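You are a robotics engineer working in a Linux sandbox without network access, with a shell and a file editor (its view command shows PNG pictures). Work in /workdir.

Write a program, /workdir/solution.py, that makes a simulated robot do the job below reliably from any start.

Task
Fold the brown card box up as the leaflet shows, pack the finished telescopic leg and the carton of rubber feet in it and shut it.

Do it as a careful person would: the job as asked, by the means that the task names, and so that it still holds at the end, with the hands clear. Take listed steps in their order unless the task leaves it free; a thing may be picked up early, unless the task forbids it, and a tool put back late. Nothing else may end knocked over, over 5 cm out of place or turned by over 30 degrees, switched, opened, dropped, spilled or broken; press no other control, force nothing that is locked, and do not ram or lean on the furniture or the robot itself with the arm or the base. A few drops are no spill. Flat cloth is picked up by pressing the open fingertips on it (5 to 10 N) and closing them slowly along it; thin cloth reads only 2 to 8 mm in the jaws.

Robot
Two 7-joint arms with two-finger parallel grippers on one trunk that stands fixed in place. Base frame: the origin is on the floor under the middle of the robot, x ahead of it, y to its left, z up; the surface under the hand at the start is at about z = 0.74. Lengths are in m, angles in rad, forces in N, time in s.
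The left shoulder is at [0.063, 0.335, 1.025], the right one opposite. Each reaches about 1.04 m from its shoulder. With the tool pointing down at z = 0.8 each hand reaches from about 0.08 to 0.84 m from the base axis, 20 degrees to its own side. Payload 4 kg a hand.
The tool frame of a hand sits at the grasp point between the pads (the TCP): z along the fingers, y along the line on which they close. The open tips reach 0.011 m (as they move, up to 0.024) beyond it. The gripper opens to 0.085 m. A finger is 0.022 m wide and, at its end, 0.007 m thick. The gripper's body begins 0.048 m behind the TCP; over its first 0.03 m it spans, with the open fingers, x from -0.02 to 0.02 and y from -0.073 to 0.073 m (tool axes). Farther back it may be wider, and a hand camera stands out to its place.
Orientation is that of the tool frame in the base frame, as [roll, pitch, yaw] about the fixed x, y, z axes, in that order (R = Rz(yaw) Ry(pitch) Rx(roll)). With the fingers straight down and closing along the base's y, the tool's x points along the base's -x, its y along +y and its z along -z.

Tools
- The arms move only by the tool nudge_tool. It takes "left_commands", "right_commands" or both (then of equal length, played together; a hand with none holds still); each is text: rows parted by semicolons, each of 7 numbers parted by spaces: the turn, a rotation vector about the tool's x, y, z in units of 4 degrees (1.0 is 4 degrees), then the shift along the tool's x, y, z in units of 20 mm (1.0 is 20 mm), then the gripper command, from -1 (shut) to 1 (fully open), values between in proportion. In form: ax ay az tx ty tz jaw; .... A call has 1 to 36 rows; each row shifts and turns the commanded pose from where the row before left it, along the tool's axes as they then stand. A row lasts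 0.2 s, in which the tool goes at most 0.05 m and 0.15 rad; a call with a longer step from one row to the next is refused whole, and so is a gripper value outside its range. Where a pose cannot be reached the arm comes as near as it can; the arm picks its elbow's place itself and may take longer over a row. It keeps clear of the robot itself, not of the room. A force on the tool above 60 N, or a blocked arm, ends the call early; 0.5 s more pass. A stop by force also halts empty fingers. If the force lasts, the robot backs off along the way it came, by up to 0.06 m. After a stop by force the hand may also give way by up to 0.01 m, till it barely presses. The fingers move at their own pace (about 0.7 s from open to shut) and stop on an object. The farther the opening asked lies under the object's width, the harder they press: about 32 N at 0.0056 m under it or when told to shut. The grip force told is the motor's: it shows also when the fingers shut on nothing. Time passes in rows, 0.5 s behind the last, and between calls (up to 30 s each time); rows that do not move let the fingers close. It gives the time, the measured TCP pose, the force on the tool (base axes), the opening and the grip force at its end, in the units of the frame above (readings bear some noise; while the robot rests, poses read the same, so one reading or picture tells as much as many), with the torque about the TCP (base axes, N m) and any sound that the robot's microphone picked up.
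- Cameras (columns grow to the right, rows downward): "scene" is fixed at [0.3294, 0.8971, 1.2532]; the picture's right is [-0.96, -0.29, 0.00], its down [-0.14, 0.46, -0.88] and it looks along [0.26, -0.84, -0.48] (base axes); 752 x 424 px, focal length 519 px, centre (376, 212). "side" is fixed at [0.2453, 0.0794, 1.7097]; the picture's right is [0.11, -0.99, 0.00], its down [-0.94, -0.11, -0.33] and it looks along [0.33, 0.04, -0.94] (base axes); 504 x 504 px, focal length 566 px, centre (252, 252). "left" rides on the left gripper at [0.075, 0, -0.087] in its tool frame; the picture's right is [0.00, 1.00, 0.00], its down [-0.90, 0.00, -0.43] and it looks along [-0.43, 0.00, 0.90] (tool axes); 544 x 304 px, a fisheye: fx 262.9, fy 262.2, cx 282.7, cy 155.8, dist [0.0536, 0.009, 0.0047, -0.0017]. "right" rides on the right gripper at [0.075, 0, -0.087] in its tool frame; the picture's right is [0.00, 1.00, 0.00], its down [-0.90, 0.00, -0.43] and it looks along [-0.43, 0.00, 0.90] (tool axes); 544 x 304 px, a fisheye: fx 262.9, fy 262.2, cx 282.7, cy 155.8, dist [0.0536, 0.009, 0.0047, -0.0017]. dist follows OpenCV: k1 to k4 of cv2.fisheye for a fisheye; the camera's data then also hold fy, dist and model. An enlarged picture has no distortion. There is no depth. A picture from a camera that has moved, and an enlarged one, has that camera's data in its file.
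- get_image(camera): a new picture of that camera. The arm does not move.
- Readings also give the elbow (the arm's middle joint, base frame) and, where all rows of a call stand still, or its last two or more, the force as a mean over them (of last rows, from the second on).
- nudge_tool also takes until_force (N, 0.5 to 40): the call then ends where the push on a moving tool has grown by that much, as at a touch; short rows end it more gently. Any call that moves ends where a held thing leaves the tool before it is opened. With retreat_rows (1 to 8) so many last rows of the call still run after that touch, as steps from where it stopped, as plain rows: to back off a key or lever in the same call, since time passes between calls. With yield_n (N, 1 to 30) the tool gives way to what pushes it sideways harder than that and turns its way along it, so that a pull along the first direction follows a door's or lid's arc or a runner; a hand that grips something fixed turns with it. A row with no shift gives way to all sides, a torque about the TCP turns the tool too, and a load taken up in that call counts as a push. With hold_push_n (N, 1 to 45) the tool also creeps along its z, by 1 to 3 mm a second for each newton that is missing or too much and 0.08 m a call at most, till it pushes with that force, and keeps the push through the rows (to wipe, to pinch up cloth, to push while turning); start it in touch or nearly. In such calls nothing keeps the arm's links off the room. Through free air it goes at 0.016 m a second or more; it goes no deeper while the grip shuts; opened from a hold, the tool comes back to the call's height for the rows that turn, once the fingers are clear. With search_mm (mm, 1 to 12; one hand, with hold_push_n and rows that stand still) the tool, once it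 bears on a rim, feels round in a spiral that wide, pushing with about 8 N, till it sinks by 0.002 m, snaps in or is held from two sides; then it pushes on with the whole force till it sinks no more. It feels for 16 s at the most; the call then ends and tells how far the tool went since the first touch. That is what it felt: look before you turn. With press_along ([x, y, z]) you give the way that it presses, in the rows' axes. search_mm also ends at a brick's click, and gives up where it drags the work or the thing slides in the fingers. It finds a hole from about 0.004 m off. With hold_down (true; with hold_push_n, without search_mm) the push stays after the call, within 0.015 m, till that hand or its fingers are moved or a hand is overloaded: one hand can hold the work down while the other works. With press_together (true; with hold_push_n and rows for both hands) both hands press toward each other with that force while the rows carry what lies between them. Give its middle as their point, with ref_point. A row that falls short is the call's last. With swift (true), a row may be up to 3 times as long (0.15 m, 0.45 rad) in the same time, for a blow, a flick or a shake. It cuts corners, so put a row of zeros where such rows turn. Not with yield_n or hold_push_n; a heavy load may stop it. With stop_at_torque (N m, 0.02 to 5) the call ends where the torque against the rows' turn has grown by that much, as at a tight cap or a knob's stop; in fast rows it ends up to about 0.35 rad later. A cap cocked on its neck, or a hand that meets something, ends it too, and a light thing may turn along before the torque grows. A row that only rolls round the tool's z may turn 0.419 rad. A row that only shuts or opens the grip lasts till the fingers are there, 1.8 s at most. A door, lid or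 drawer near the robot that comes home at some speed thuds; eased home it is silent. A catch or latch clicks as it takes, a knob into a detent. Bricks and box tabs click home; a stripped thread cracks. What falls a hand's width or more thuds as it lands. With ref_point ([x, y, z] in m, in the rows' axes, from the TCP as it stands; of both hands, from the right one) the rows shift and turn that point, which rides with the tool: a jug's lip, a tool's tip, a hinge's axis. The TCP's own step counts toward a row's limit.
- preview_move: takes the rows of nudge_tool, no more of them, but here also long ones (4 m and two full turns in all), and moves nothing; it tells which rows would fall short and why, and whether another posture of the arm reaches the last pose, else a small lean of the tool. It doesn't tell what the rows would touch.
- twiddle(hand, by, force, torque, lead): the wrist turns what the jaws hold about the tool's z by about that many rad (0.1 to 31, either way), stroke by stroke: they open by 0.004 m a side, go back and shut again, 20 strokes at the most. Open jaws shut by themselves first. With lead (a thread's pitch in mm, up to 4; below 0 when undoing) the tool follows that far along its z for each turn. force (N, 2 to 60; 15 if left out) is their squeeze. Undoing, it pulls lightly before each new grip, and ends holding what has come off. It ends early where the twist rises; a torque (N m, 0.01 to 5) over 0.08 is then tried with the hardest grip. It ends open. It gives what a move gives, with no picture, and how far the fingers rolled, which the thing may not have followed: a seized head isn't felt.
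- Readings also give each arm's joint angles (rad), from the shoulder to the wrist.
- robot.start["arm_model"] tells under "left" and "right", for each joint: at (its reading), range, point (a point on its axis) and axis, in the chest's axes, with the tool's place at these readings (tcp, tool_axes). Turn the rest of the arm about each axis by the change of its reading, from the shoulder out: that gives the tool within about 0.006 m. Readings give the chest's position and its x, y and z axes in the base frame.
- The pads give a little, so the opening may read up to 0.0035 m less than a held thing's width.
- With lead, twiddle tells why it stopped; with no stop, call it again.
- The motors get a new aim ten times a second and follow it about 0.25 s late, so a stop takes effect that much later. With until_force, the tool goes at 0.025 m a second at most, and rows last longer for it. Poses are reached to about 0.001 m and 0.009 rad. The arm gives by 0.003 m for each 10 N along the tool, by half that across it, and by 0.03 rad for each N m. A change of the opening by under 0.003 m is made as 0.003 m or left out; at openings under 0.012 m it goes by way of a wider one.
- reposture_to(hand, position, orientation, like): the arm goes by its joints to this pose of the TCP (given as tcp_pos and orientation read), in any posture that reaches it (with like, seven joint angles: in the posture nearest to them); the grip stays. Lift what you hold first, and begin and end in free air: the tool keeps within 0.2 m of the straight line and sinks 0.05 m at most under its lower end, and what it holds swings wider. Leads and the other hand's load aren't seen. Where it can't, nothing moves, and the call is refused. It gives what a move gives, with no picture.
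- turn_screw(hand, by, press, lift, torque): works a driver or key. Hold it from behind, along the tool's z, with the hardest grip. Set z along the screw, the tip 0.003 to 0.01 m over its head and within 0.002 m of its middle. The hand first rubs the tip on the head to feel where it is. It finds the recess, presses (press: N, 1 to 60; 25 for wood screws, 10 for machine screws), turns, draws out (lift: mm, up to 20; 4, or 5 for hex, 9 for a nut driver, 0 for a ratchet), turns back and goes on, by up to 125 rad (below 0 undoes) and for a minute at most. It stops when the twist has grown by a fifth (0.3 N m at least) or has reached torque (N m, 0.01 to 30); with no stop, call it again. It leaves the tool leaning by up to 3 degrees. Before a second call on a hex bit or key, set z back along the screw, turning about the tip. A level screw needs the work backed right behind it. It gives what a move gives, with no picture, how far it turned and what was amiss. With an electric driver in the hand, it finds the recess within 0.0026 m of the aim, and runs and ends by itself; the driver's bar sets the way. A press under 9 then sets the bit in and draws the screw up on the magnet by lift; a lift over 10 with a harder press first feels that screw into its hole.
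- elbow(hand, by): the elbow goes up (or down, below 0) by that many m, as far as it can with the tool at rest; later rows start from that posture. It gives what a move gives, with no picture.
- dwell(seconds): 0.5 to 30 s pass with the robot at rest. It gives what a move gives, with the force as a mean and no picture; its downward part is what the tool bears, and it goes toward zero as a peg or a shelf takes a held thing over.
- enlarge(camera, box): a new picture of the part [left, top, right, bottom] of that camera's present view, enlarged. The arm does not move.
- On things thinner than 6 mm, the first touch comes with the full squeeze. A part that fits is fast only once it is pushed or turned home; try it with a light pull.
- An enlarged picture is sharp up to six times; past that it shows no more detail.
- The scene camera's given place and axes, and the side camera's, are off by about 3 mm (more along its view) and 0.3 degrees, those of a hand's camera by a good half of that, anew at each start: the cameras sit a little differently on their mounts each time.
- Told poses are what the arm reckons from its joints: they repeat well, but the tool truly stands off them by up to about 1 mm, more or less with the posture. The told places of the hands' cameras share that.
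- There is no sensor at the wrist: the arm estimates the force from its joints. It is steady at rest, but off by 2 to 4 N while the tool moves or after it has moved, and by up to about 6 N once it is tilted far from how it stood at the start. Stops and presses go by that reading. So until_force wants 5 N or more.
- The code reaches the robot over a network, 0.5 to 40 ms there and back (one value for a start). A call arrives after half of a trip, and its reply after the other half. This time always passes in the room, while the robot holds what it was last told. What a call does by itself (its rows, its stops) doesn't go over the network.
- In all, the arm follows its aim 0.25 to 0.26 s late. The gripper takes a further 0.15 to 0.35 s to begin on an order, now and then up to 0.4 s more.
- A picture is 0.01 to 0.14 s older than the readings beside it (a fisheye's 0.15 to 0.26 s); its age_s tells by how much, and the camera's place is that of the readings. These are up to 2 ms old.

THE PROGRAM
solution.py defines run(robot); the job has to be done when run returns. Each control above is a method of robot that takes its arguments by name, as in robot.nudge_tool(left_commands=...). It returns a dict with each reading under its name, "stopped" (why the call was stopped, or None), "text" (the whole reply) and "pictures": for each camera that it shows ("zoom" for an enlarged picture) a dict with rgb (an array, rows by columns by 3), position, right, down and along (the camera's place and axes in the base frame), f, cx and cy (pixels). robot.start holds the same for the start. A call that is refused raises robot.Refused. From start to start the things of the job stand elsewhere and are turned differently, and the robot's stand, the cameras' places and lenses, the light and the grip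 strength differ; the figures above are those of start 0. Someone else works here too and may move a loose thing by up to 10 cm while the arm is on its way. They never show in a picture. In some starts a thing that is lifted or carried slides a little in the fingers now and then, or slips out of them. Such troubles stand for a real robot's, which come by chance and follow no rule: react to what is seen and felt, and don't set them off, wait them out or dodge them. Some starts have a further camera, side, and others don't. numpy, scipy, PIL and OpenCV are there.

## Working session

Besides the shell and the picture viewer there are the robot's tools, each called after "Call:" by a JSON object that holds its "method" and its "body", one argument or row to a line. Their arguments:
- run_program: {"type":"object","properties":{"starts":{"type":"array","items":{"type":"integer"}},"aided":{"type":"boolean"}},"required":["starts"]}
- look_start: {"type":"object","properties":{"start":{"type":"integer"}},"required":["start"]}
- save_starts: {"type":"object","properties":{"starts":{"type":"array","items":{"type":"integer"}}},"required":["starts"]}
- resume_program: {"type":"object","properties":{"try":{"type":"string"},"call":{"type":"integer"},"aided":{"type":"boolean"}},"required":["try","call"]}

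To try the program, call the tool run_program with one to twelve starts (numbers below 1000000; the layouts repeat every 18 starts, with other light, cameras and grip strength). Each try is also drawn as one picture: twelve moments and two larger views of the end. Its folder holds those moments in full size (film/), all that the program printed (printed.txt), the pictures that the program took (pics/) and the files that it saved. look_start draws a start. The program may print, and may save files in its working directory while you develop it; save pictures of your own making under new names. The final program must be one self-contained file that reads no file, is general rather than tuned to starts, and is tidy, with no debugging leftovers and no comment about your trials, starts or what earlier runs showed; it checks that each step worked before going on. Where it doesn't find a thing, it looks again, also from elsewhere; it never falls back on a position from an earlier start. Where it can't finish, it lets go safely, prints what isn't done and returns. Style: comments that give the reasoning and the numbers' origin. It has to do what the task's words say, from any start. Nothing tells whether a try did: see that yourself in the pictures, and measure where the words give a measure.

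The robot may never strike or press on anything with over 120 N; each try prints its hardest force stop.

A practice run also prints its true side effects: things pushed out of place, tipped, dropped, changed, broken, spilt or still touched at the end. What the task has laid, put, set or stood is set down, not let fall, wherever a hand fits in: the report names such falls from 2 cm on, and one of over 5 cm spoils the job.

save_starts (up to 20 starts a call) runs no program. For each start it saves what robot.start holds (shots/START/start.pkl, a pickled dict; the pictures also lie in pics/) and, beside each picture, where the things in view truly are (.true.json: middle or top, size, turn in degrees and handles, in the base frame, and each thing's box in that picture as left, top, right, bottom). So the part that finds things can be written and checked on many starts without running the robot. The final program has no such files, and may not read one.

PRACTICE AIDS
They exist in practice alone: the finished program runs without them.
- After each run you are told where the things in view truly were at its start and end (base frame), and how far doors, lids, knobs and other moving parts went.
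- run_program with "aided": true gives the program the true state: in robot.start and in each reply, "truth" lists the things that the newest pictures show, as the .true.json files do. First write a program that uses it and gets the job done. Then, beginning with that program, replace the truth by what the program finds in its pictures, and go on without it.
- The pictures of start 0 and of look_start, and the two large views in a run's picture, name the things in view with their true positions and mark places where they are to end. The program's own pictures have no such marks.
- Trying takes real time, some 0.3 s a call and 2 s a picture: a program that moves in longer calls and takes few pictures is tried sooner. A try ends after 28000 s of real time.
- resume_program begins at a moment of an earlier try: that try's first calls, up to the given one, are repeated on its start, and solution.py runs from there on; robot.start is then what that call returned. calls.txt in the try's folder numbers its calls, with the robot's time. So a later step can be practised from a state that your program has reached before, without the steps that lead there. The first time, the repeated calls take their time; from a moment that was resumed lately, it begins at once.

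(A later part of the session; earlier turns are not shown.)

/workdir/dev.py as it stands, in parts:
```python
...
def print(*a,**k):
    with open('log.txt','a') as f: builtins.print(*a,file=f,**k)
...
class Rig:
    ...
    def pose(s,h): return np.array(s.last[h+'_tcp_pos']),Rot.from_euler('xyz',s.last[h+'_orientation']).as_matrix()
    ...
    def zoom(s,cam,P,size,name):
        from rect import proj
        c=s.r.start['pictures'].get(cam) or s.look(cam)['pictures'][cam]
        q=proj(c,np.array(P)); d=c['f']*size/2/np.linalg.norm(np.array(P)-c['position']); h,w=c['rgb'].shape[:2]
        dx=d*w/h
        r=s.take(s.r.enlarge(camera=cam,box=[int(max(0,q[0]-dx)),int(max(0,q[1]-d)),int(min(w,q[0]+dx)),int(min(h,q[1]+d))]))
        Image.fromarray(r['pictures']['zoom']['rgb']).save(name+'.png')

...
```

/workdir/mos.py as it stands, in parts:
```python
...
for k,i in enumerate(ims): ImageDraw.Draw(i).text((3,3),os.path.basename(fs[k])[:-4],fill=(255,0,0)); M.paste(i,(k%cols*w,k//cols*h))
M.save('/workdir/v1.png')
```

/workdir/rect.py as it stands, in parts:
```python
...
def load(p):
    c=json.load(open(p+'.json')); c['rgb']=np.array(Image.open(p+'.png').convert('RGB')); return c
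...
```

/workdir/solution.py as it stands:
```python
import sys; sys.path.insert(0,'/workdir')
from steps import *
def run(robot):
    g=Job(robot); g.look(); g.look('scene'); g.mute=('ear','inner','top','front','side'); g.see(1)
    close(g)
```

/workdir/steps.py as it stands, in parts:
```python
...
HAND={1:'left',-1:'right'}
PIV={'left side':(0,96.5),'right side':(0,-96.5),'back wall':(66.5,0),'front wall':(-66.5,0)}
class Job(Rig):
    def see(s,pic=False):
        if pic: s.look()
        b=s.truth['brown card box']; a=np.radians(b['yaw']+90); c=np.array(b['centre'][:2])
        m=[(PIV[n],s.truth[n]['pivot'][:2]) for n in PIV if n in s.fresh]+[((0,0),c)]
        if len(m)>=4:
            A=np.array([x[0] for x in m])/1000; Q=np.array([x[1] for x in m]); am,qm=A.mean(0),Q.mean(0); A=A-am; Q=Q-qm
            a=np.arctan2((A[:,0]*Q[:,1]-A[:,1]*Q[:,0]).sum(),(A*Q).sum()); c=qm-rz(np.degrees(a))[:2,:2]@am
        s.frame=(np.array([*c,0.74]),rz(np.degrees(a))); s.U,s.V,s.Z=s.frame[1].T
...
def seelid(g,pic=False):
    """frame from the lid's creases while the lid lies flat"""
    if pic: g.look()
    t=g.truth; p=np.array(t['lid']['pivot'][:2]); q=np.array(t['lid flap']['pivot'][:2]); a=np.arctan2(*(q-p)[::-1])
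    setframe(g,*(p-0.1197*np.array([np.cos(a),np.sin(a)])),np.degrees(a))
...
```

```bash
mkdir -p /workdir/src && cd /workdir
cat > src/p1_model.py <<'E'
"""Fold the card box as the leaflet shows, pack the leg and the carton, and shut the lid.

Lengths are in mm and angles in degrees; metres and radians appear only where the robot is
called. The box frame has its origin on the table under the middle of the box's floor, u toward
the lid, v to the left and z up.

Card springs back: a crease that is held for 5 s keeps about 0.635 * (its angle - 9.5 degrees).
So a panel that has to stand upright by itself is bent to about 145 degrees.
"""
import copy

import cv2
import numpy as np
from scipy.spatial.transform import Rotation

X, Y, Z = np.eye(3)
HANDS = ('left', 'right')
SIGN = {'left': 1, 'right': -1}
OTHER = {'left': 'right', 'right': 'left'}


class Failed(Exception):
    """A step did not work and could not be put right."""


def cos(angle):
    return np.cos(np.radians(angle))


def sin(angle):
    return np.sin(np.radians(angle))


def wrap(angle):
    return (angle + 180.0) % 360.0 - 180.0


def vec(*parts):
    return np.array(parts, float)


def unit(vector):
    return vector / np.linalg.norm(vector, axis=-1, keepdims=True).clip(1e-9)


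def turn(axis, angle):
    """The matrix of a turn about a unit axis."""
    k = np.array([[0, -axis[2], axis[1]], [axis[2], 0, -axis[0]], [-axis[1], axis[0], 0]])
    return np.eye(3) + sin(angle) * k + (1 - cos(angle)) * k @ k


def slope(angle):
    """The direction in the u-z plane that rises by this angle from +u."""
    return vec(cos(angle), 0, sin(angle))


# --------------------------------------------------------------------------------------------
# The box as a tree of hinged panels. The sizes are measured on the flat blank, from above.
# --------------------------------------------------------------------------------------------

CARD = 3.0            # thickness; the creases turn about the card's middle plane
FLOOR_U = 66.5        # front and back creases
FLOOR_V = 96.5        # side creases
EAR_U = 63.5          # creases of the ears
WALL = 53.2           # front and back wall, crease to crease
SIDE = 53.5           # side wall, crease to edge
TOP = 6.3             # the strip between the front wall and the inner wall
LID = 122.8           # lid, crease to crease
WING_V = 91.5         # creases of the lid's wings
TONGUE = 46.0         # wings and flap, crease to edge
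BACK_CREASE = vec(FLOOR_U, 0, CARD / 2)


def _panels():
    """name -> (parent, a point of its crease, direction away from the crease, outline)."""
    def mirrored(*half):
        return [*half, *((u, -v) for u, v in reversed(half))]

    front, lid = -FLOOR_U - WALL, FLOOR_U + WALL
    inner, flap = front - TOP, lid + LID
    panels = {
        'floor': (None, (FLOOR_U, 0), -X, mirrored((FLOOR_U, FLOOR_V), (-FLOOR_U, FLOOR_V))),
        'front wall': ('floor', (-FLOOR_U, 0), -X, mirrored((-FLOOR_U, 98), (front, 98))),
        'wall top': ('front wall', (front, 0), -X, mirrored((front, 94), (inner, 94))),
        'inner wall': ('wall top', (inner, 0), -X, mirrored(
            (inner, 94), (-177.5, 91), (-177.5, 70), (-180.5, 69), (-180.5, 38), (-177.5, 37))),
        'back wall': (None, (FLOOR_U, 0), X, mirrored((FLOOR_U, 96), (lid, 96))),
        'lid': ('back wall', (lid, 0), X, mirrored((lid, 92), (flap, 92))),
        'flap': ('lid', (flap, 0), X, mirrored((flap, 87.5), (flap + TONGUE, 76))),
    }
    wing = [(126, WING_V), (128, 101), (134, 111), (145, 120), (160, 129.5), (176, 137.5),
            (219.5, 137.5), (236.5, WING_V)]
    side = [(EAR_U, FLOOR_V), (EAR_U, 150), (-EAR_U, 150), (-EAR_U, FLOOR_V)]
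    ear = [(EAR_U, 99.5), (123.5, 99.5), (123.5, 138), (103, 148), (EAR_U, 148)]
    for hand, s in SIGN.items():
        panels[f'{hand} wing'] = ('lid', (0, s * WING_V), s * Y, [(u, s * v) for u, v in wing])
        panels[f'{hand} side'] = ('floor', (0, s * FLOOR_V), s * Y, [(u, s * v) for u, v in side])
        for end, e in (('front', -1), ('back', 1)):
            panels[f'{hand} {end} ear'] = (f'{hand} side', (e * EAR_U, 0), e * X,
                                           [(e * u, s * v) for u, v in ear])
    return panels


PANELS = _panels()
NAMES = list(PANELS)


class Samples:
    """Points of the flat blank: along every panel's edges, and spread over its face."""

    def __init__(self, edge_step=7.0, face_step=24.0):
        rim, self.edges, self.outlines, face = [], [], [], []
        for index, (_, _, _, outline) in enumerate(PANELS.values()):
            corners, first = np.array(outline, float), len(rim)
            for a, b in zip(corners, np.roll(corners, -1, axis=0)):
                steps = max(2, round(np.linalg.norm(b - a) / edge_step))
                self.edges.append(slice(len(rim), len(rim) + steps + 1))
                rim += [(*(a + (b - a) * k / steps), index, 0 < k < steps)
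                        for k in range(steps + 1)]
            self.outlines.append(slice(first, len(rim)))
            low, high = corners.min(0), corners.max(0)
            face += [(u, v, index)
                     for u in np.arange(low[0] + 10, high[0] - 4, face_step)
                     for v in np.arange(low[1] + 10, high[1] - 4, face_step)
                     if cv2.pointPolygonTest(corners.astype(np.float32), (u, v), True) > 4]
        rim, face = np.array(rim), np.array(face)
        self.rim = np.stack([np.c_[rim[:, :2], np.full(len(rim), z)] for z in (0, CARD)])
        self.rim_panel = rim[:, 2].astype(int)
        self.between_corners = np.flatnonzero(rim[:, 3])
        self.face = np.c_[face[:, :2], np.full(len(face), CARD / 2)]
        self.face_panel = face[:, 2].astype(int)


SAMPLES = Samples()


class Box:
    """Where the box is and how far each crease is bent.

    The floor and the back wall both count from the table, about the crease between them, so
    the tray can be tipped while the lid lies flat.
    """

    def __init__(self, table):
        self.table = table
        self.state = np.zeros(3 + len(NAMES))     # x, y, yaw and the creases

    def __getitem__(self, name):
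        return self.state[3 + NAMES.index(name)]

    def __setitem__(self, name, angle):
        self.state[3 + NAMES.index(name)] = angle

    def at(self, *pose):
        """The same box at another x, y and yaw."""
        other = copy.deepcopy(self)
        other.state[:3] = pose
        return other

    @property
    def yaw(self):
        return self.state[2]

    @property
    def origin(self):
        return vec(*self.state[:2], self.table)

    @property
    def axes(self):
        return turn(Z, self.yaw)

    def place(self, points, panels):
        """Carries points of the flat blank along with their panels, into the base frame."""
        turns, shifts = np.zeros((len(NAMES), 3, 3)), np.zeros((len(NAMES), 3))
        for index, (parent, crease, away, _) in enumerate(PANELS.values()):
            up = NAMES.index(parent) if parent else None
            axes, origin = (turns[up], shifts[up]) if parent else (self.axes, self.origin)
            bend = turn((away[1], -away[0], 0), self.state[3 + index])
            pivot = vec(*crease, CARD / 2)
            turns[index], shifts[index] = axes @ bend, origin + axes @ (pivot - bend @ pivot)
        return np.einsum('nij,...nj->...ni', turns[panels], points) + shifts[panels]

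    def rim(self):
        return self.place(SAMPLES.rim, SAMPLES.rim_panel)
E
cat > src/p2_vision.py <<'E'


# --------------------------------------------------------------------------------------------
# Seeing. The card is told from the table by its colour, and the box's model is fitted to the
# outline in several pictures at once.
# --------------------------------------------------------------------------------------------

CARD_TINT = 0.21      # (R - B) / (R + B) of the card, less that of the table beside it
DARK = 55             # grey level under which colour is mostly noise (grippers, leg, print)
MOUNT_ERROR = {'left': (0.2, 2.0), 'right': (0.2, 2.0), 'scene': (0.35, 4.0), 'side': (0.35, 4.0)}
POSTURE_ERROR = (0.06, 0.4)     # what is left after calibration: degrees, mm


class View:
    """One picture, with its camera and the part that the arms hide."""

    def __init__(self, name, picture, mount, spheres):
        self.name, self.camera, self.mount = name, picture, mount
        self.position = 1000 * vec(*picture['position'])
        self.axes = np.array([picture['right'], picture['down'], picture['along']], float)
        self.rgb = cv2.GaussianBlur(np.asarray(picture['rgb'], np.float32), (0, 0), 0.7)
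        red, blue = self.rgb[..., 0], self.rgb[..., 2]
        self.tint = (red - blue) / (red + blue + 10)
        self.grey = self.rgb.mean(axis=2)
        hidden = np.zeros(self.grey.shape, np.uint8)
        for centre, radius in spheres:
            if (centre - self.position) @ self.axes[2] > radius / 2:
                size = picture['f'] * 1.1 * np.arcsin(min(1, radius / self.range(centre)))
                cv2.circle(hidden, tuple(int(q) for q in self.project(centre)), int(size), 1, -1)
        self.clear = hidden == 0
        self.brown = self.known = self.vote = None

    def range(self, points):
        return np.linalg.norm(points - self.position, axis=-1)

    def project(self, points, mount=None):
        """Pixel indices of points; `mount` is the camera's error: a turn and a shift."""
        mount, c = self.mount if mount is None else mount, self.camera
        p = (points - self.position) @ self.axes.T
        p = p + np.cross(np.radians(mount[:3]), p) + mount[3:]
        off = np.hypot(p[..., 0], p[..., 1]).clip(1e-9)
        if c.get('model') == 'fisheye':
            angle = np.arctan2(off, p[..., 2]).clip(0, 1.7)
            reach = angle * np.polyval([*c['dist'][::-1], 1], angle ** 2)
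        else:
            reach = np.tan(np.arctan2(off, p[..., 2]).clip(0, 1.4))
        return (p[..., :2] * (reach / off)[..., None] * (c['f'], c.get('fy') or c['f'])
                + (c['cx'] - 0.5, c['cy'] - 0.5))

    def read(self, image, pixels):
        """The image's values at these pixels; 0 outside the picture."""
        flat = pixels.reshape(-1, 2).astype(np.float32)
        width = 1024    # cv2.remap takes maps of under 32768 rows only
        grid = np.resize(flat, (-(-len(flat) // width) or 1, width, 2))
        values = cv2.remap(image.astype(np.float32), grid, None, cv2.INTER_LINEAR)
        return values.reshape(-1)[:len(flat)].reshape(pixels.shape[:-1])

    def table_tint(self, table):
        """The table is the least brown of the large surfaces within the arms' reach."""
        x, y = np.meshgrid(np.arange(300, 750, 8), np.arange(-400, 600, 8))
        pixels = self.project(np.stack([x, y, np.full(x.shape, table)], axis=-1))
        tints = self.read(self.tint, pixels)[self.read(self.clear & (self.grey > 70), pixels) > 0.9]
        if len(tints) < 100:
            tints = self.tint[self.grey > 70]
        return float(np.median(tints[tints < np.percentile(tints, 10) + CARD_TINT / 2]))

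    def balance(self, table_tint):
        """Scales the colour so that the table reads 0 and the card 1."""
        self.brown = (self.tint - table_tint) / CARD_TINT
        dark = cv2.dilate((self.grey < DARK).astype(np.uint8), np.ones((3, 3), np.uint8)) > 0
        self.known = self.clear & ~dark
        self.vote = np.clip(4 * (self.brown - 0.5), -1, 1) * self.known

    def silhouette(self, pixels):
        """Draws the box from the pixels of its rim: both faces and the cut edges between."""
        mask = np.zeros(self.grey.shape, np.uint8)
        under, over = np.round(pixels * 8).astype(np.int32)
        shapes = [face[outline] for outline in SAMPLES.outlines for face in (under, over)]
        shapes += [np.vstack([under[edge], over[edge][::-1]]) for edge in SAMPLES.edges]
        for shape in shapes:
            cv2.fillPoly(mask, [shape], 1, shift=3)
        return mask

    def outline(self, rim):
        """Those rim points that lie on the box's outline: face, index and outward normal."""
        pixels = self.project(rim)
        mask = self.silhouette(pixels)
        index = SAMPLES.between_corners
        along = unit((pixels[:, index + 1] - pixels[:, index - 1]).mean(axis=0))
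        normal = np.concatenate([along[:, ::-1] * (1, -1), along[:, ::-1] * (-1, 1)])
        index = np.tile(index, 2)
        face = (((pixels[1, index] - pixels[0, index]) * normal).sum(axis=1) > 0).astype(int)
        here = pixels[face, index]
        keep = np.ones(len(index), bool)
        for step in (2.0, 4.0):
            keep &= self.read(mask, here + step * normal) < 0.5
        for step in (-2.0, 0.0, 3.0):
            keep &= self.read(self.known, here + step * normal) > 0.9
        return face[keep], index[keep], normal[keep]

    def find_edges(self, pixels, normals, reach):
        """How far along each normal the nearest step from card to table lies; nan for none."""
        steps = reach[:, None] * np.linspace(-1, 1, 41)
        line = pixels[:, None] + steps[..., None] * normals[:, None]
        brown = self.read(self.brown, line) - 0.5
        good = (brown[:, :-1] > 0) & (brown[:, 1:] <= 0)
        good &= self.read(self.vote, line - 2.0 * normals[:, None])[:, :-1] > 0.3
        good &= self.read(self.vote, line + 2.0 * normals[:, None])[:, 1:] < -0.3
        share = brown[:, :-1] / np.where(good, brown[:, :-1] - brown[:, 1:], 1)
        places = np.where(good, steps[:, :-1] + share * np.diff(steps), np.inf)
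        nearest = places[np.arange(len(places)), np.abs(places).argmin(axis=1)]
        return np.where(np.isfinite(nearest), nearest, np.nan)


def fit(box, views, loose=(), reaches=(14, 8, 5, 3, 3), calibrate=False):
    """Moves the box's model onto its outline in the views (Gauss-Newton with priors).

    The creases named in `loose` may change freely, the others by a few degrees. Returns, for
    each rim point on the outline, its panel and whether an edge was found within 2 mm of it.
    """
    cameras = sorted({view.name for view in views})
    size = len(box.state)
    start = np.concatenate([box.state] + [next(v.mount for v in views if v.name == name)
                                          for name in cameras])
    spread = [50, 50, 20] + [12 if name in loose else 0.5 if abs(box[name]) < 1 else 2
                             for name in NAMES]
    for name in cameras:
        spread += list(np.repeat(MOUNT_ERROR[name] if calibrate else POSTURE_ERROR, 3))
    prior = 1 / np.square(spread)
    guess, tiny = start.copy(), 0.05
    for reach in reaches:
        rim, nudged = box.rim(), []
        for k in range(size):
            box.state[k] += tiny
            nudged.append(box.rim())
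            box.state[k] -= tiny
        nudged = np.array(nudged)
        normal_matrix, pull, panels, hits = np.diag(prior), prior * (start - guess), [], []
        for view in views:
            at = size + 6 * cameras.index(view.name)
            mount = guess[at:at + 6]
            seen = copy.copy(view)
            seen.mount = mount
            face, index, normals = seen.outline(rim)
            if len(index) == 0:
                continue
            points = rim[face, index]
            pixels, scale = seen.project(points), view.camera['f'] / view.range(points)
            miss = view.find_edges(pixels, normals, np.maximum(reach * scale, 3.0))
            slopes = np.zeros((len(index), len(guess)))
            slopes[:, :size] = ((seen.project(nudged[:, face, index]) - pixels) * normals).sum(2).T
            for k in range(6):
                moved = view.project(points, mount + tiny * np.eye(6)[k])
                slopes[:, at + k] = ((moved - pixels) * normals).sum(axis=1)
            slopes /= tiny
            # Neighbouring points share their errors, so each counts as 1 px and 1 mm of noise.
            noise = np.hypot(1.0, scale)
            found, miss = np.isfinite(miss), np.nan_to_num(miss)
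            weight = found / (noise ** 2 + (miss * 3 / reach * 1.5) ** 2)
            normal_matrix += slopes.T @ (slopes * weight[:, None])
            pull += slopes.T @ (weight * miss)
            panels.append(SAMPLES.rim_panel[index])
            hits.append(found & (np.abs(miss) < np.maximum(2 * scale, 1.5)))
        guess += np.linalg.solve(normal_matrix, pull)
        box.state[:] = guess[:size]
    if calibrate:
        for view in views:
            at = size + 6 * cameras.index(view.name)
            view.mount[:] = guess[at:at + 6]
    return np.concatenate(panels or [[]]), np.concatenate(hits or [[]])


def agreement(box, views):
    """Card seen inside the model's outline less table seen there, as an area in mm^2."""
    rim = box.rim()
    return sum(float(view.vote[view.silhouette(view.project(rim)) > 0].sum())
               * (view.range(box.origin) / view.camera['f']) ** 2 for view in views)


def search(box, views, centre, span, yaws):
    """The box's best pose on a grid round `centre`, refined from the likeliest few."""
    flat = box.at(0, 0, 0)
    points = flat.place(SAMPLES.face, SAMPLES.face_panel)
    steps = np.arange(-span, span + 1, 16)
    shifts = np.array([(centre[0] + dx, centre[1] + dy, 0) for dx in steps for dy in steps])
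    poses = []
    for yaw in yaws:
        placed = shifts[:, None] + points @ turn(Z, yaw).T
        score = sum(view.read(view.vote, view.project(placed)).sum(axis=1) for view in views)
        poses.append((score.max(), *shifts[score.argmax(), :2], yaw))
    tried = []
    for _, *pose in sorted(poses, reverse=True):
        if len(tried) < 3 and all(abs(wrap(pose[2] - other.yaw)) > 10 for other in tried):
            tried.append(box.at(*pose))
            fit(tried[-1], views, reaches=(25, 20, 12, 6))
    return max(tried, key=lambda other: agreement(other, views))
E
cat > build.sh <<'E'
#!/bin/bash
cd /workdir; cat src/p*.py > core.py
E
chmod +x build.sh; ./build.sh
cat > vt.py <<'E'
"""offline vision helpers"""
import pickle,json,time,sys,numpy as np,cv2
from core import *
from PIL import Image
np.set_printoptions(precision=2,suppress=True,linewidth=200)
PIV={'left side':(0,96.5),'right side':(0,-96.5),'back wall':(66.5,0),'front wall':(-66.5,0)}
def truth_start(n):
    T={}
    for cam in ('scene','side','left','right'):
        d=json.load(open(f'/workdir/shots/{n}/pics/000_{cam}.true.json')); d=d if isinstance(d,list) else d['things']
        for t in d: T[t['name'].replace('brown card box ','')]=t
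    return T
def true_pose(T):
    b=T['brown card box']; a=np.radians(b['yaw']+90); c=np.array(b['centre'][:2])*1000
    piv=dict(PIV)
    if all(abs(T[k]['now'])<.5 for k in ('back wall','lid') if k in T): piv.update({'lid':(119.7,0),'lid flap':(242.5,0)})
    m=[(piv[n],np.array(T[n]['pivot'][:2])*1000) for n in piv if n in T]+[((0,0),c)]
    if len(m)>=3:
        A=np.array([x[0] for x in m]); Q=np.array([x[1] for x in m]); am,qm=A.mean(0),Q.mean(0); A=A-am; Q=Q-qm
        a=np.arctan2((A[:,0]*Q[:,1]-A[:,1]*Q[:,0]).sum(),(A*Q).sum()); c=qm-turn(Z,np.degrees(a))[:2,:2]@am
    return np.array([*c,np.degrees(a)])
def draw(box,views,name='/workdir/v1.png',S=1.4,cols=2):
    ims=[]
    for v in views:
        im=cv2.resize(np.asarray(v.camera['rgb']).copy(),None,fx=S,fy=S,interpolation=cv2.INTER_CUBIC)
        k=cv2.resize((~v.known).astype(np.uint8),im.shape[1::-1])>0; im[k]=im[k]*0.7+np.array([0,0,60])
        rim=box.rim(); f,i,n=v.outline(rim); P=rim[f,i]; q=v.project(P); sc=v.camera['f']/v.range(P)
        if len(i):
            m=v.find_edges(q,n,np.maximum(3*sc,3))
            for a,b,s in zip(q,m,sc): cv2.circle(im,tuple(int(x) for x in ((a+.5)*S-.5)*8),10,(0,200,0) if abs(b)<max(2*s,1.5) else (255,0,0),-1,shift=3)
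        ims.append(im)
    w=max(i.shape[1] for i in ims); rows=[]
    for r in range(0,len(ims),cols):
        h=max(i.shape[0] for i in ims[r:r+cols]); M=np.zeros((h,w*cols,3),np.uint8)
        for k,i in enumerate(ims[r:r+cols]): M[:i.shape[0],k*w:k*w+i.shape[1]]=i
        rows.append(M)
    Image.fromarray(np.vstack(rows)).save(name)
E
cat > /tmp/t1.py <<'E'
import sys; sys.path.insert(0,'/workdir')
from vt import *
for n in map(int,sys.argv[1:]):
    st=pickle.load(open(f'/workdir/shots/{n}/start.pkl','rb')); T=truth_start(n); tp=true_pose(T)
    t=time.time()
    views=[View(k,st['pictures'][k],np.zeros(6),[]) for k in ('left','right','scene')]
    for v in views: v.balance(v.table_tint(740))
    b=search(Box(740),views,(500,150),300,range(0,360,10)); t1=time.time()-t
    p,h=fit(b,views,calibrate=True)
    d=b.state[:3]-tp; d[2]=wrap(d[2])
    print(n,d,len(h),round(h.mean(),2),'%.1f %.1f'%(t1,time.time()-t),b.state[3:].round(0).astype(int))
draw(b,views)
E
python3 /tmp/t1.py $(seq 0 35) 8
```

```text
0 [  86.55   62.46 -177.39] 475 0.45 5.1 5.3 [-1  1  0  0  0  0  0  1 -4 -1  0  0  0  0  0]
1 [ 1.13 -0.03  0.19] 355 0.99 4.7 4.9 [ 0  0  0  0  0  0  0  0  0  0  0  0 -1  0  0]
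2 [ 0.6  -1.52  0.04] 479 0.97 4.8 4.9 [ 0  0  0  0  0  0  0  0  0  0  0 -1 -1  0  0]
3 [-1.13 -0.14  0.06] 412 0.99 4.7 4.8 [0 0 0 0 0 0 0 0 1 0 0 0 0 0 0]
4 [-1.44 -0.35  0.01] 370 0.99 4.4 4.5 [ 0  0  0  0  0  0  0  0  0  0  0  0 -1  0  0]
5 [-0.69 -0.93 -0.11] 406 0.99 4.7 4.9 [0 0 0 0 0 0 0 0 0 0 0 0 0 0 0]
6 [-0.05 -0.17  0.21] 419 0.97 4.8 4.9 [ 0  0  0  0  0  0  0  0 -1  0  0  0 -1  0  0]
7 [-0.51 -0.5   0.1 ] 370 0.99 3.6 3.8 [0 0 0 0 0 0 0 0 0 0 0 0 0 0 0]
8 [-0.66  0.35 -0.07] 414 0.98 4.7 4.9 [0 0 0 0 0 0 0 0 1 0 0 0 0 0 0]
9 [-0.16 -0.87  0.17] 400 0.99 4.7 4.8 [ 0  0  0  0  0  0  0  0 -1  0  0  0 -1  0  0]
10 [ 0.56  2.07 -0.01] 377 0.99 4.4 4.6 [ 0  0  0  0  0  0  0  0  1  0  0 -1 -2  0  0]
11 [ 104.43   31.18 -178.14] 531 0.46 4.4 4.4 [-1  1  1  1 -1 -1  0  1 -1 -1  0 -1  0  0  0]
12 [  61.16   89.53 -177.45] 478 0.5 3.6 3.6 [-1  1  0  0  0  0 -1  1 -3 -1  0  0  0  0  0]
13 [-0.1   0.08  0.08] 429 0.99 3.9 4.0 [ 0  0  0  0  0  0  0  0  0  0  0  0 -1  0  0]
14 [  39.78  104.11 -178.7 ] 433 0.41 3.6 3.7 [ 0  0  0  0  0  0 -1  1 -5 -1  0  0  0  1  0]
15 [ 1.1  -1.28  0.18] 354 1.0 4.3 4.4 [ 0  0  0  0  0  0  0  0  0  0  0  0 -1  0  0]
16 [ 108.93   -8.33 -178.26] 427 0.39 4.9 5.0 [-1  3  1  0  0  0  0  0 -1 -1  0  0  0  0  0]
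17 [ 16.38 108.82 177.42] 481 0.42 4.3 4.4 [-2  0  0  0  0 -1 -1  1 -2  0  0  0  0  0  0]
18 [  87.54   64.91 -177.29] 488 0.46 3.7 3.8 [-1  1  0  0  0  0  0  0 -4 -1  0  0  0  0  0]
19 [  91.05   55.74 -177.14] 404 0.42 3.6 3.7 [ 0  2  1  1  0  0  0  0 -1 -1  0  0  0  0  0]
20 [ 1.    0.57 -0.03] 524 0.95 3.5 3.6 [ 0  0  0  0  0  0  0  0  0  0 -1  0  0  0  0]
21 [ 1.49 -1.36 -0.07] 412 1.0 3.6 3.7 [0 0 0 0 0 0 0 0 0 0 0 0 0 0 0]
22 [101.02  39.44 179.08] 470 0.47 3.9 4.0 [-1  3  1  1  0  0  0  1 -4 -1  0  0  0  0  0]
23 [-1.29 -0.68  0.02] 397 1.0 3.4 3.5 [0 0 0 0 0 0 0 0 0 0 0 0 0 0 0]
24 [-1.43  1.66 -0.06] 400 0.97 3.4 3.5 [0 0 0 0 0 0 0 0 0 0 0 0 0 0 0]
25 [-0.52 -0.26  0.04] 349 0.98 4.1 4.3 [0 0 0 0 0 0 0 1 0 0 0 0 0 0 0]
26 [ 0.44  0.12 -0.1 ] 436 0.97 3.7 3.8 [0 0 0 0 0 0 0 0 1 0 0 0 0 0 0]
27 [-1.46  0.54 -0.06] 407 1.0 3.5 3.6 [0 0 0 0 0 0 0 1 1 0 0 0 0 0 0]
28 [ 0.41  1.75 -0.21] 465 1.0 3.5 3.6 [ 0  0  0  0  0  0  0  0  0  0  0  0 -1  0  0]
29 [ 104.73   30.39 -177.34] 469 0.41 3.3 3.4 [-1  1  1  1  0  0  0  0 -3 -1  0  0  0  0  0]
30 [ 64.45  87.53 177.08] 515 0.42 3.5 3.6 [-1  1  1  1  0  0  0  0 -1  0  0  0  1  0  0]
31 [ 1.08  0.32 -0.05] 421 0.99 3.4 3.5 [ 0  0  0  0  0  0  0  0  0  0  0  0 -1  0  0]
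32 [  38.35  106.07 -177.72] 468 0.49 3.6 3.7 [-1  0  0  0  0  0 -1  1 -4 -1  0  0  0  1  0]
33 [0.33 0.04 0.12] 329 0.99 3.5 3.5 [0 0 0 0 0 0 0 0 0 0 0 0 0 0 0]
34 [ 105.08   -7.86 -178.44] 461 0.42 4.3 4.4 [-1  3  1  1  1  0  0  0 -1 -1  0  0  0  0  0]
35 [ 14.16 109.31 177.46] 487 0.39 3.8 3.9 [-1  0  0  0  0  0  0  0 -1  0  1  0  0  0  0]
8 [-0.66  0.35 -0.07] 414 0.98 5.0 5.1 [0 0 0 0 0 0 0 0 1 0 0 0 0 0 0]
```

```bash
cd /workdir && python3 - <<'E'
s=open('src/p2_vision.py').read()
a=s.index("    tried = []\n    for _, *pose in sorted")
s=s[:a]+'''    tried = []
    for _, *pose in sorted(poses, reverse=True):
        if len(tried) < 4 and all(abs(wrap(pose[2] - other.yaw)) > 25 for _, other in tried):
            other = box.at(*pose)
            _, hits = fit(other, views, reaches=(25, 20, 14, 8, 4))
            tried.append((hits.sum() - 0.5 * len(hits), other))
    return max(tried, key=lambda result: result[0])[1]
'''
open('src/p2_vision.py','w').write(s)
E
./build.sh; python3 /tmp/t1.py $(seq 0 35) 8 | cut -c1-50
```

```text
0 [-0.94 -0.76 -0.08] 471 1.0 3.9 4.0 [ 0  0  0  0
1 [ 1.13 -0.03  0.19] 355 0.99 4.8 4.9 [ 0  0  0  
2 [ 0.61 -1.52  0.04] 479 0.97 4.0 4.1 [ 0  0  0  
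3 [-1.13 -0.15  0.06] 412 0.99 3.4 3.4 [0 0 0 0 0 
4 [-1.44 -0.37  0.01] 369 0.99 3.2 3.3 [ 0  0  0  
5 [-0.69 -0.94 -0.11] 406 0.99 3.2 3.3 [0 0 0 0 0 
6 [-0.06 -0.18  0.21] 420 0.96 3.4 3.5 [ 0  0  0  
7 [-0.52 -0.48  0.1 ] 370 0.99 3.3 3.4 [0 0 0 0 0 
8 [-0.67  0.35 -0.07] 414 0.98 3.7 3.8 [0 0 0 0 0 
9 [-0.17 -0.86  0.17] 399 0.99 3.9 4.0 [ 0  0  0  
10 [ 0.55  2.04 -0.01] 377 0.99 3.6 3.6 [ 0  0  0 
11 [-0.28  0.66  0.19] 526 0.98 3.7 3.8 [0 0 0 0 0
12 [ 0.55 -1.83 -0.12] 477 1.0 3.9 4.0 [ 0  0  0  
13 [-0.09  0.08  0.08] 428 0.99 3.6 3.6 [ 0  0  0 
14 [ 1.54 -0.41 -0.1 ] 418 0.93 3.7 3.8 [0 0 0 0 0
15 [ 1.1  -1.28  0.18] 354 1.0 3.8 3.9 [ 0  0  0  
16 [-0.37  0.08 -0.05] 416 0.99 3.7 3.8 [ 0  0  0 
17 [ 1.85  1.07 -0.15] 485 1.0 3.8 3.9 [ 0  0  0  
18 [-1.12  0.08  0.04] 476 1.0 3.5 3.6 [0 0 0 0 0 
19 [-0.41  2.69 -0.01] 391 1.0 3.7 3.8 [0 0 0 0 0 
20 [ 0.99  0.57 -0.03] 524 0.95 3.6 3.7 [ 0  0  0 
21 [ 1.49 -1.36 -0.07] 412 1.0 3.6 3.7 [0 0 0 0 0 
22 [ 1.98 -1.43 -0.07] 468 1.0 3.7 3.8 [ 0  0  0  
23 [-1.29 -0.68  0.02] 397 1.0 3.7 3.7 [0 0 0 0 0 
24 [-1.42  1.65 -0.06] 400 0.97 3.5 3.6 [0 0 0 0 0
25 [-0.51 -0.22  0.04] 348 0.98 3.7 3.8 [0 0 0 0 0
26 [ 0.44  0.1  -0.1 ] 436 0.97 3.5 3.6 [0 0 0 0 0
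27 [-1.47  0.53 -0.06] 407 1.0 3.5 3.6 [0 0 0 0 0 
28 [ 0.41  1.74 -0.21] 465 1.0 3.6 3.7 [ 0  0  0  
29 [2.22 0.37 0.19] 467 0.83 3.5 3.6 [ 0  0  0  0 
30 [ 0.31 -1.24 -0.13] 514 0.98 3.4 3.4 [ 0  0  0 
31 [ 1.08  0.32 -0.05] 421 0.99 3.4 3.5 [ 0  0  0 
32 [1.74 0.83 0.01] 459 0.95 3.7 3.7 [0 0 0 0 0 0 
33 [0.33 0.03 0.12] 329 0.99 3.5 3.6 [0 0 0 0 0 0 
34 [-1.89  0.89 -0.08] 448 1.0 3.4 3.5 [0 0 0 0 0 
35 [-0.85  0.1   0.02] 483 0.99 3.4 3.5 [ 0  0  0 
8 [-0.67  0.35 -0.07] 414 0.98 3.6 3.6 [0 0 0 0 0 
```

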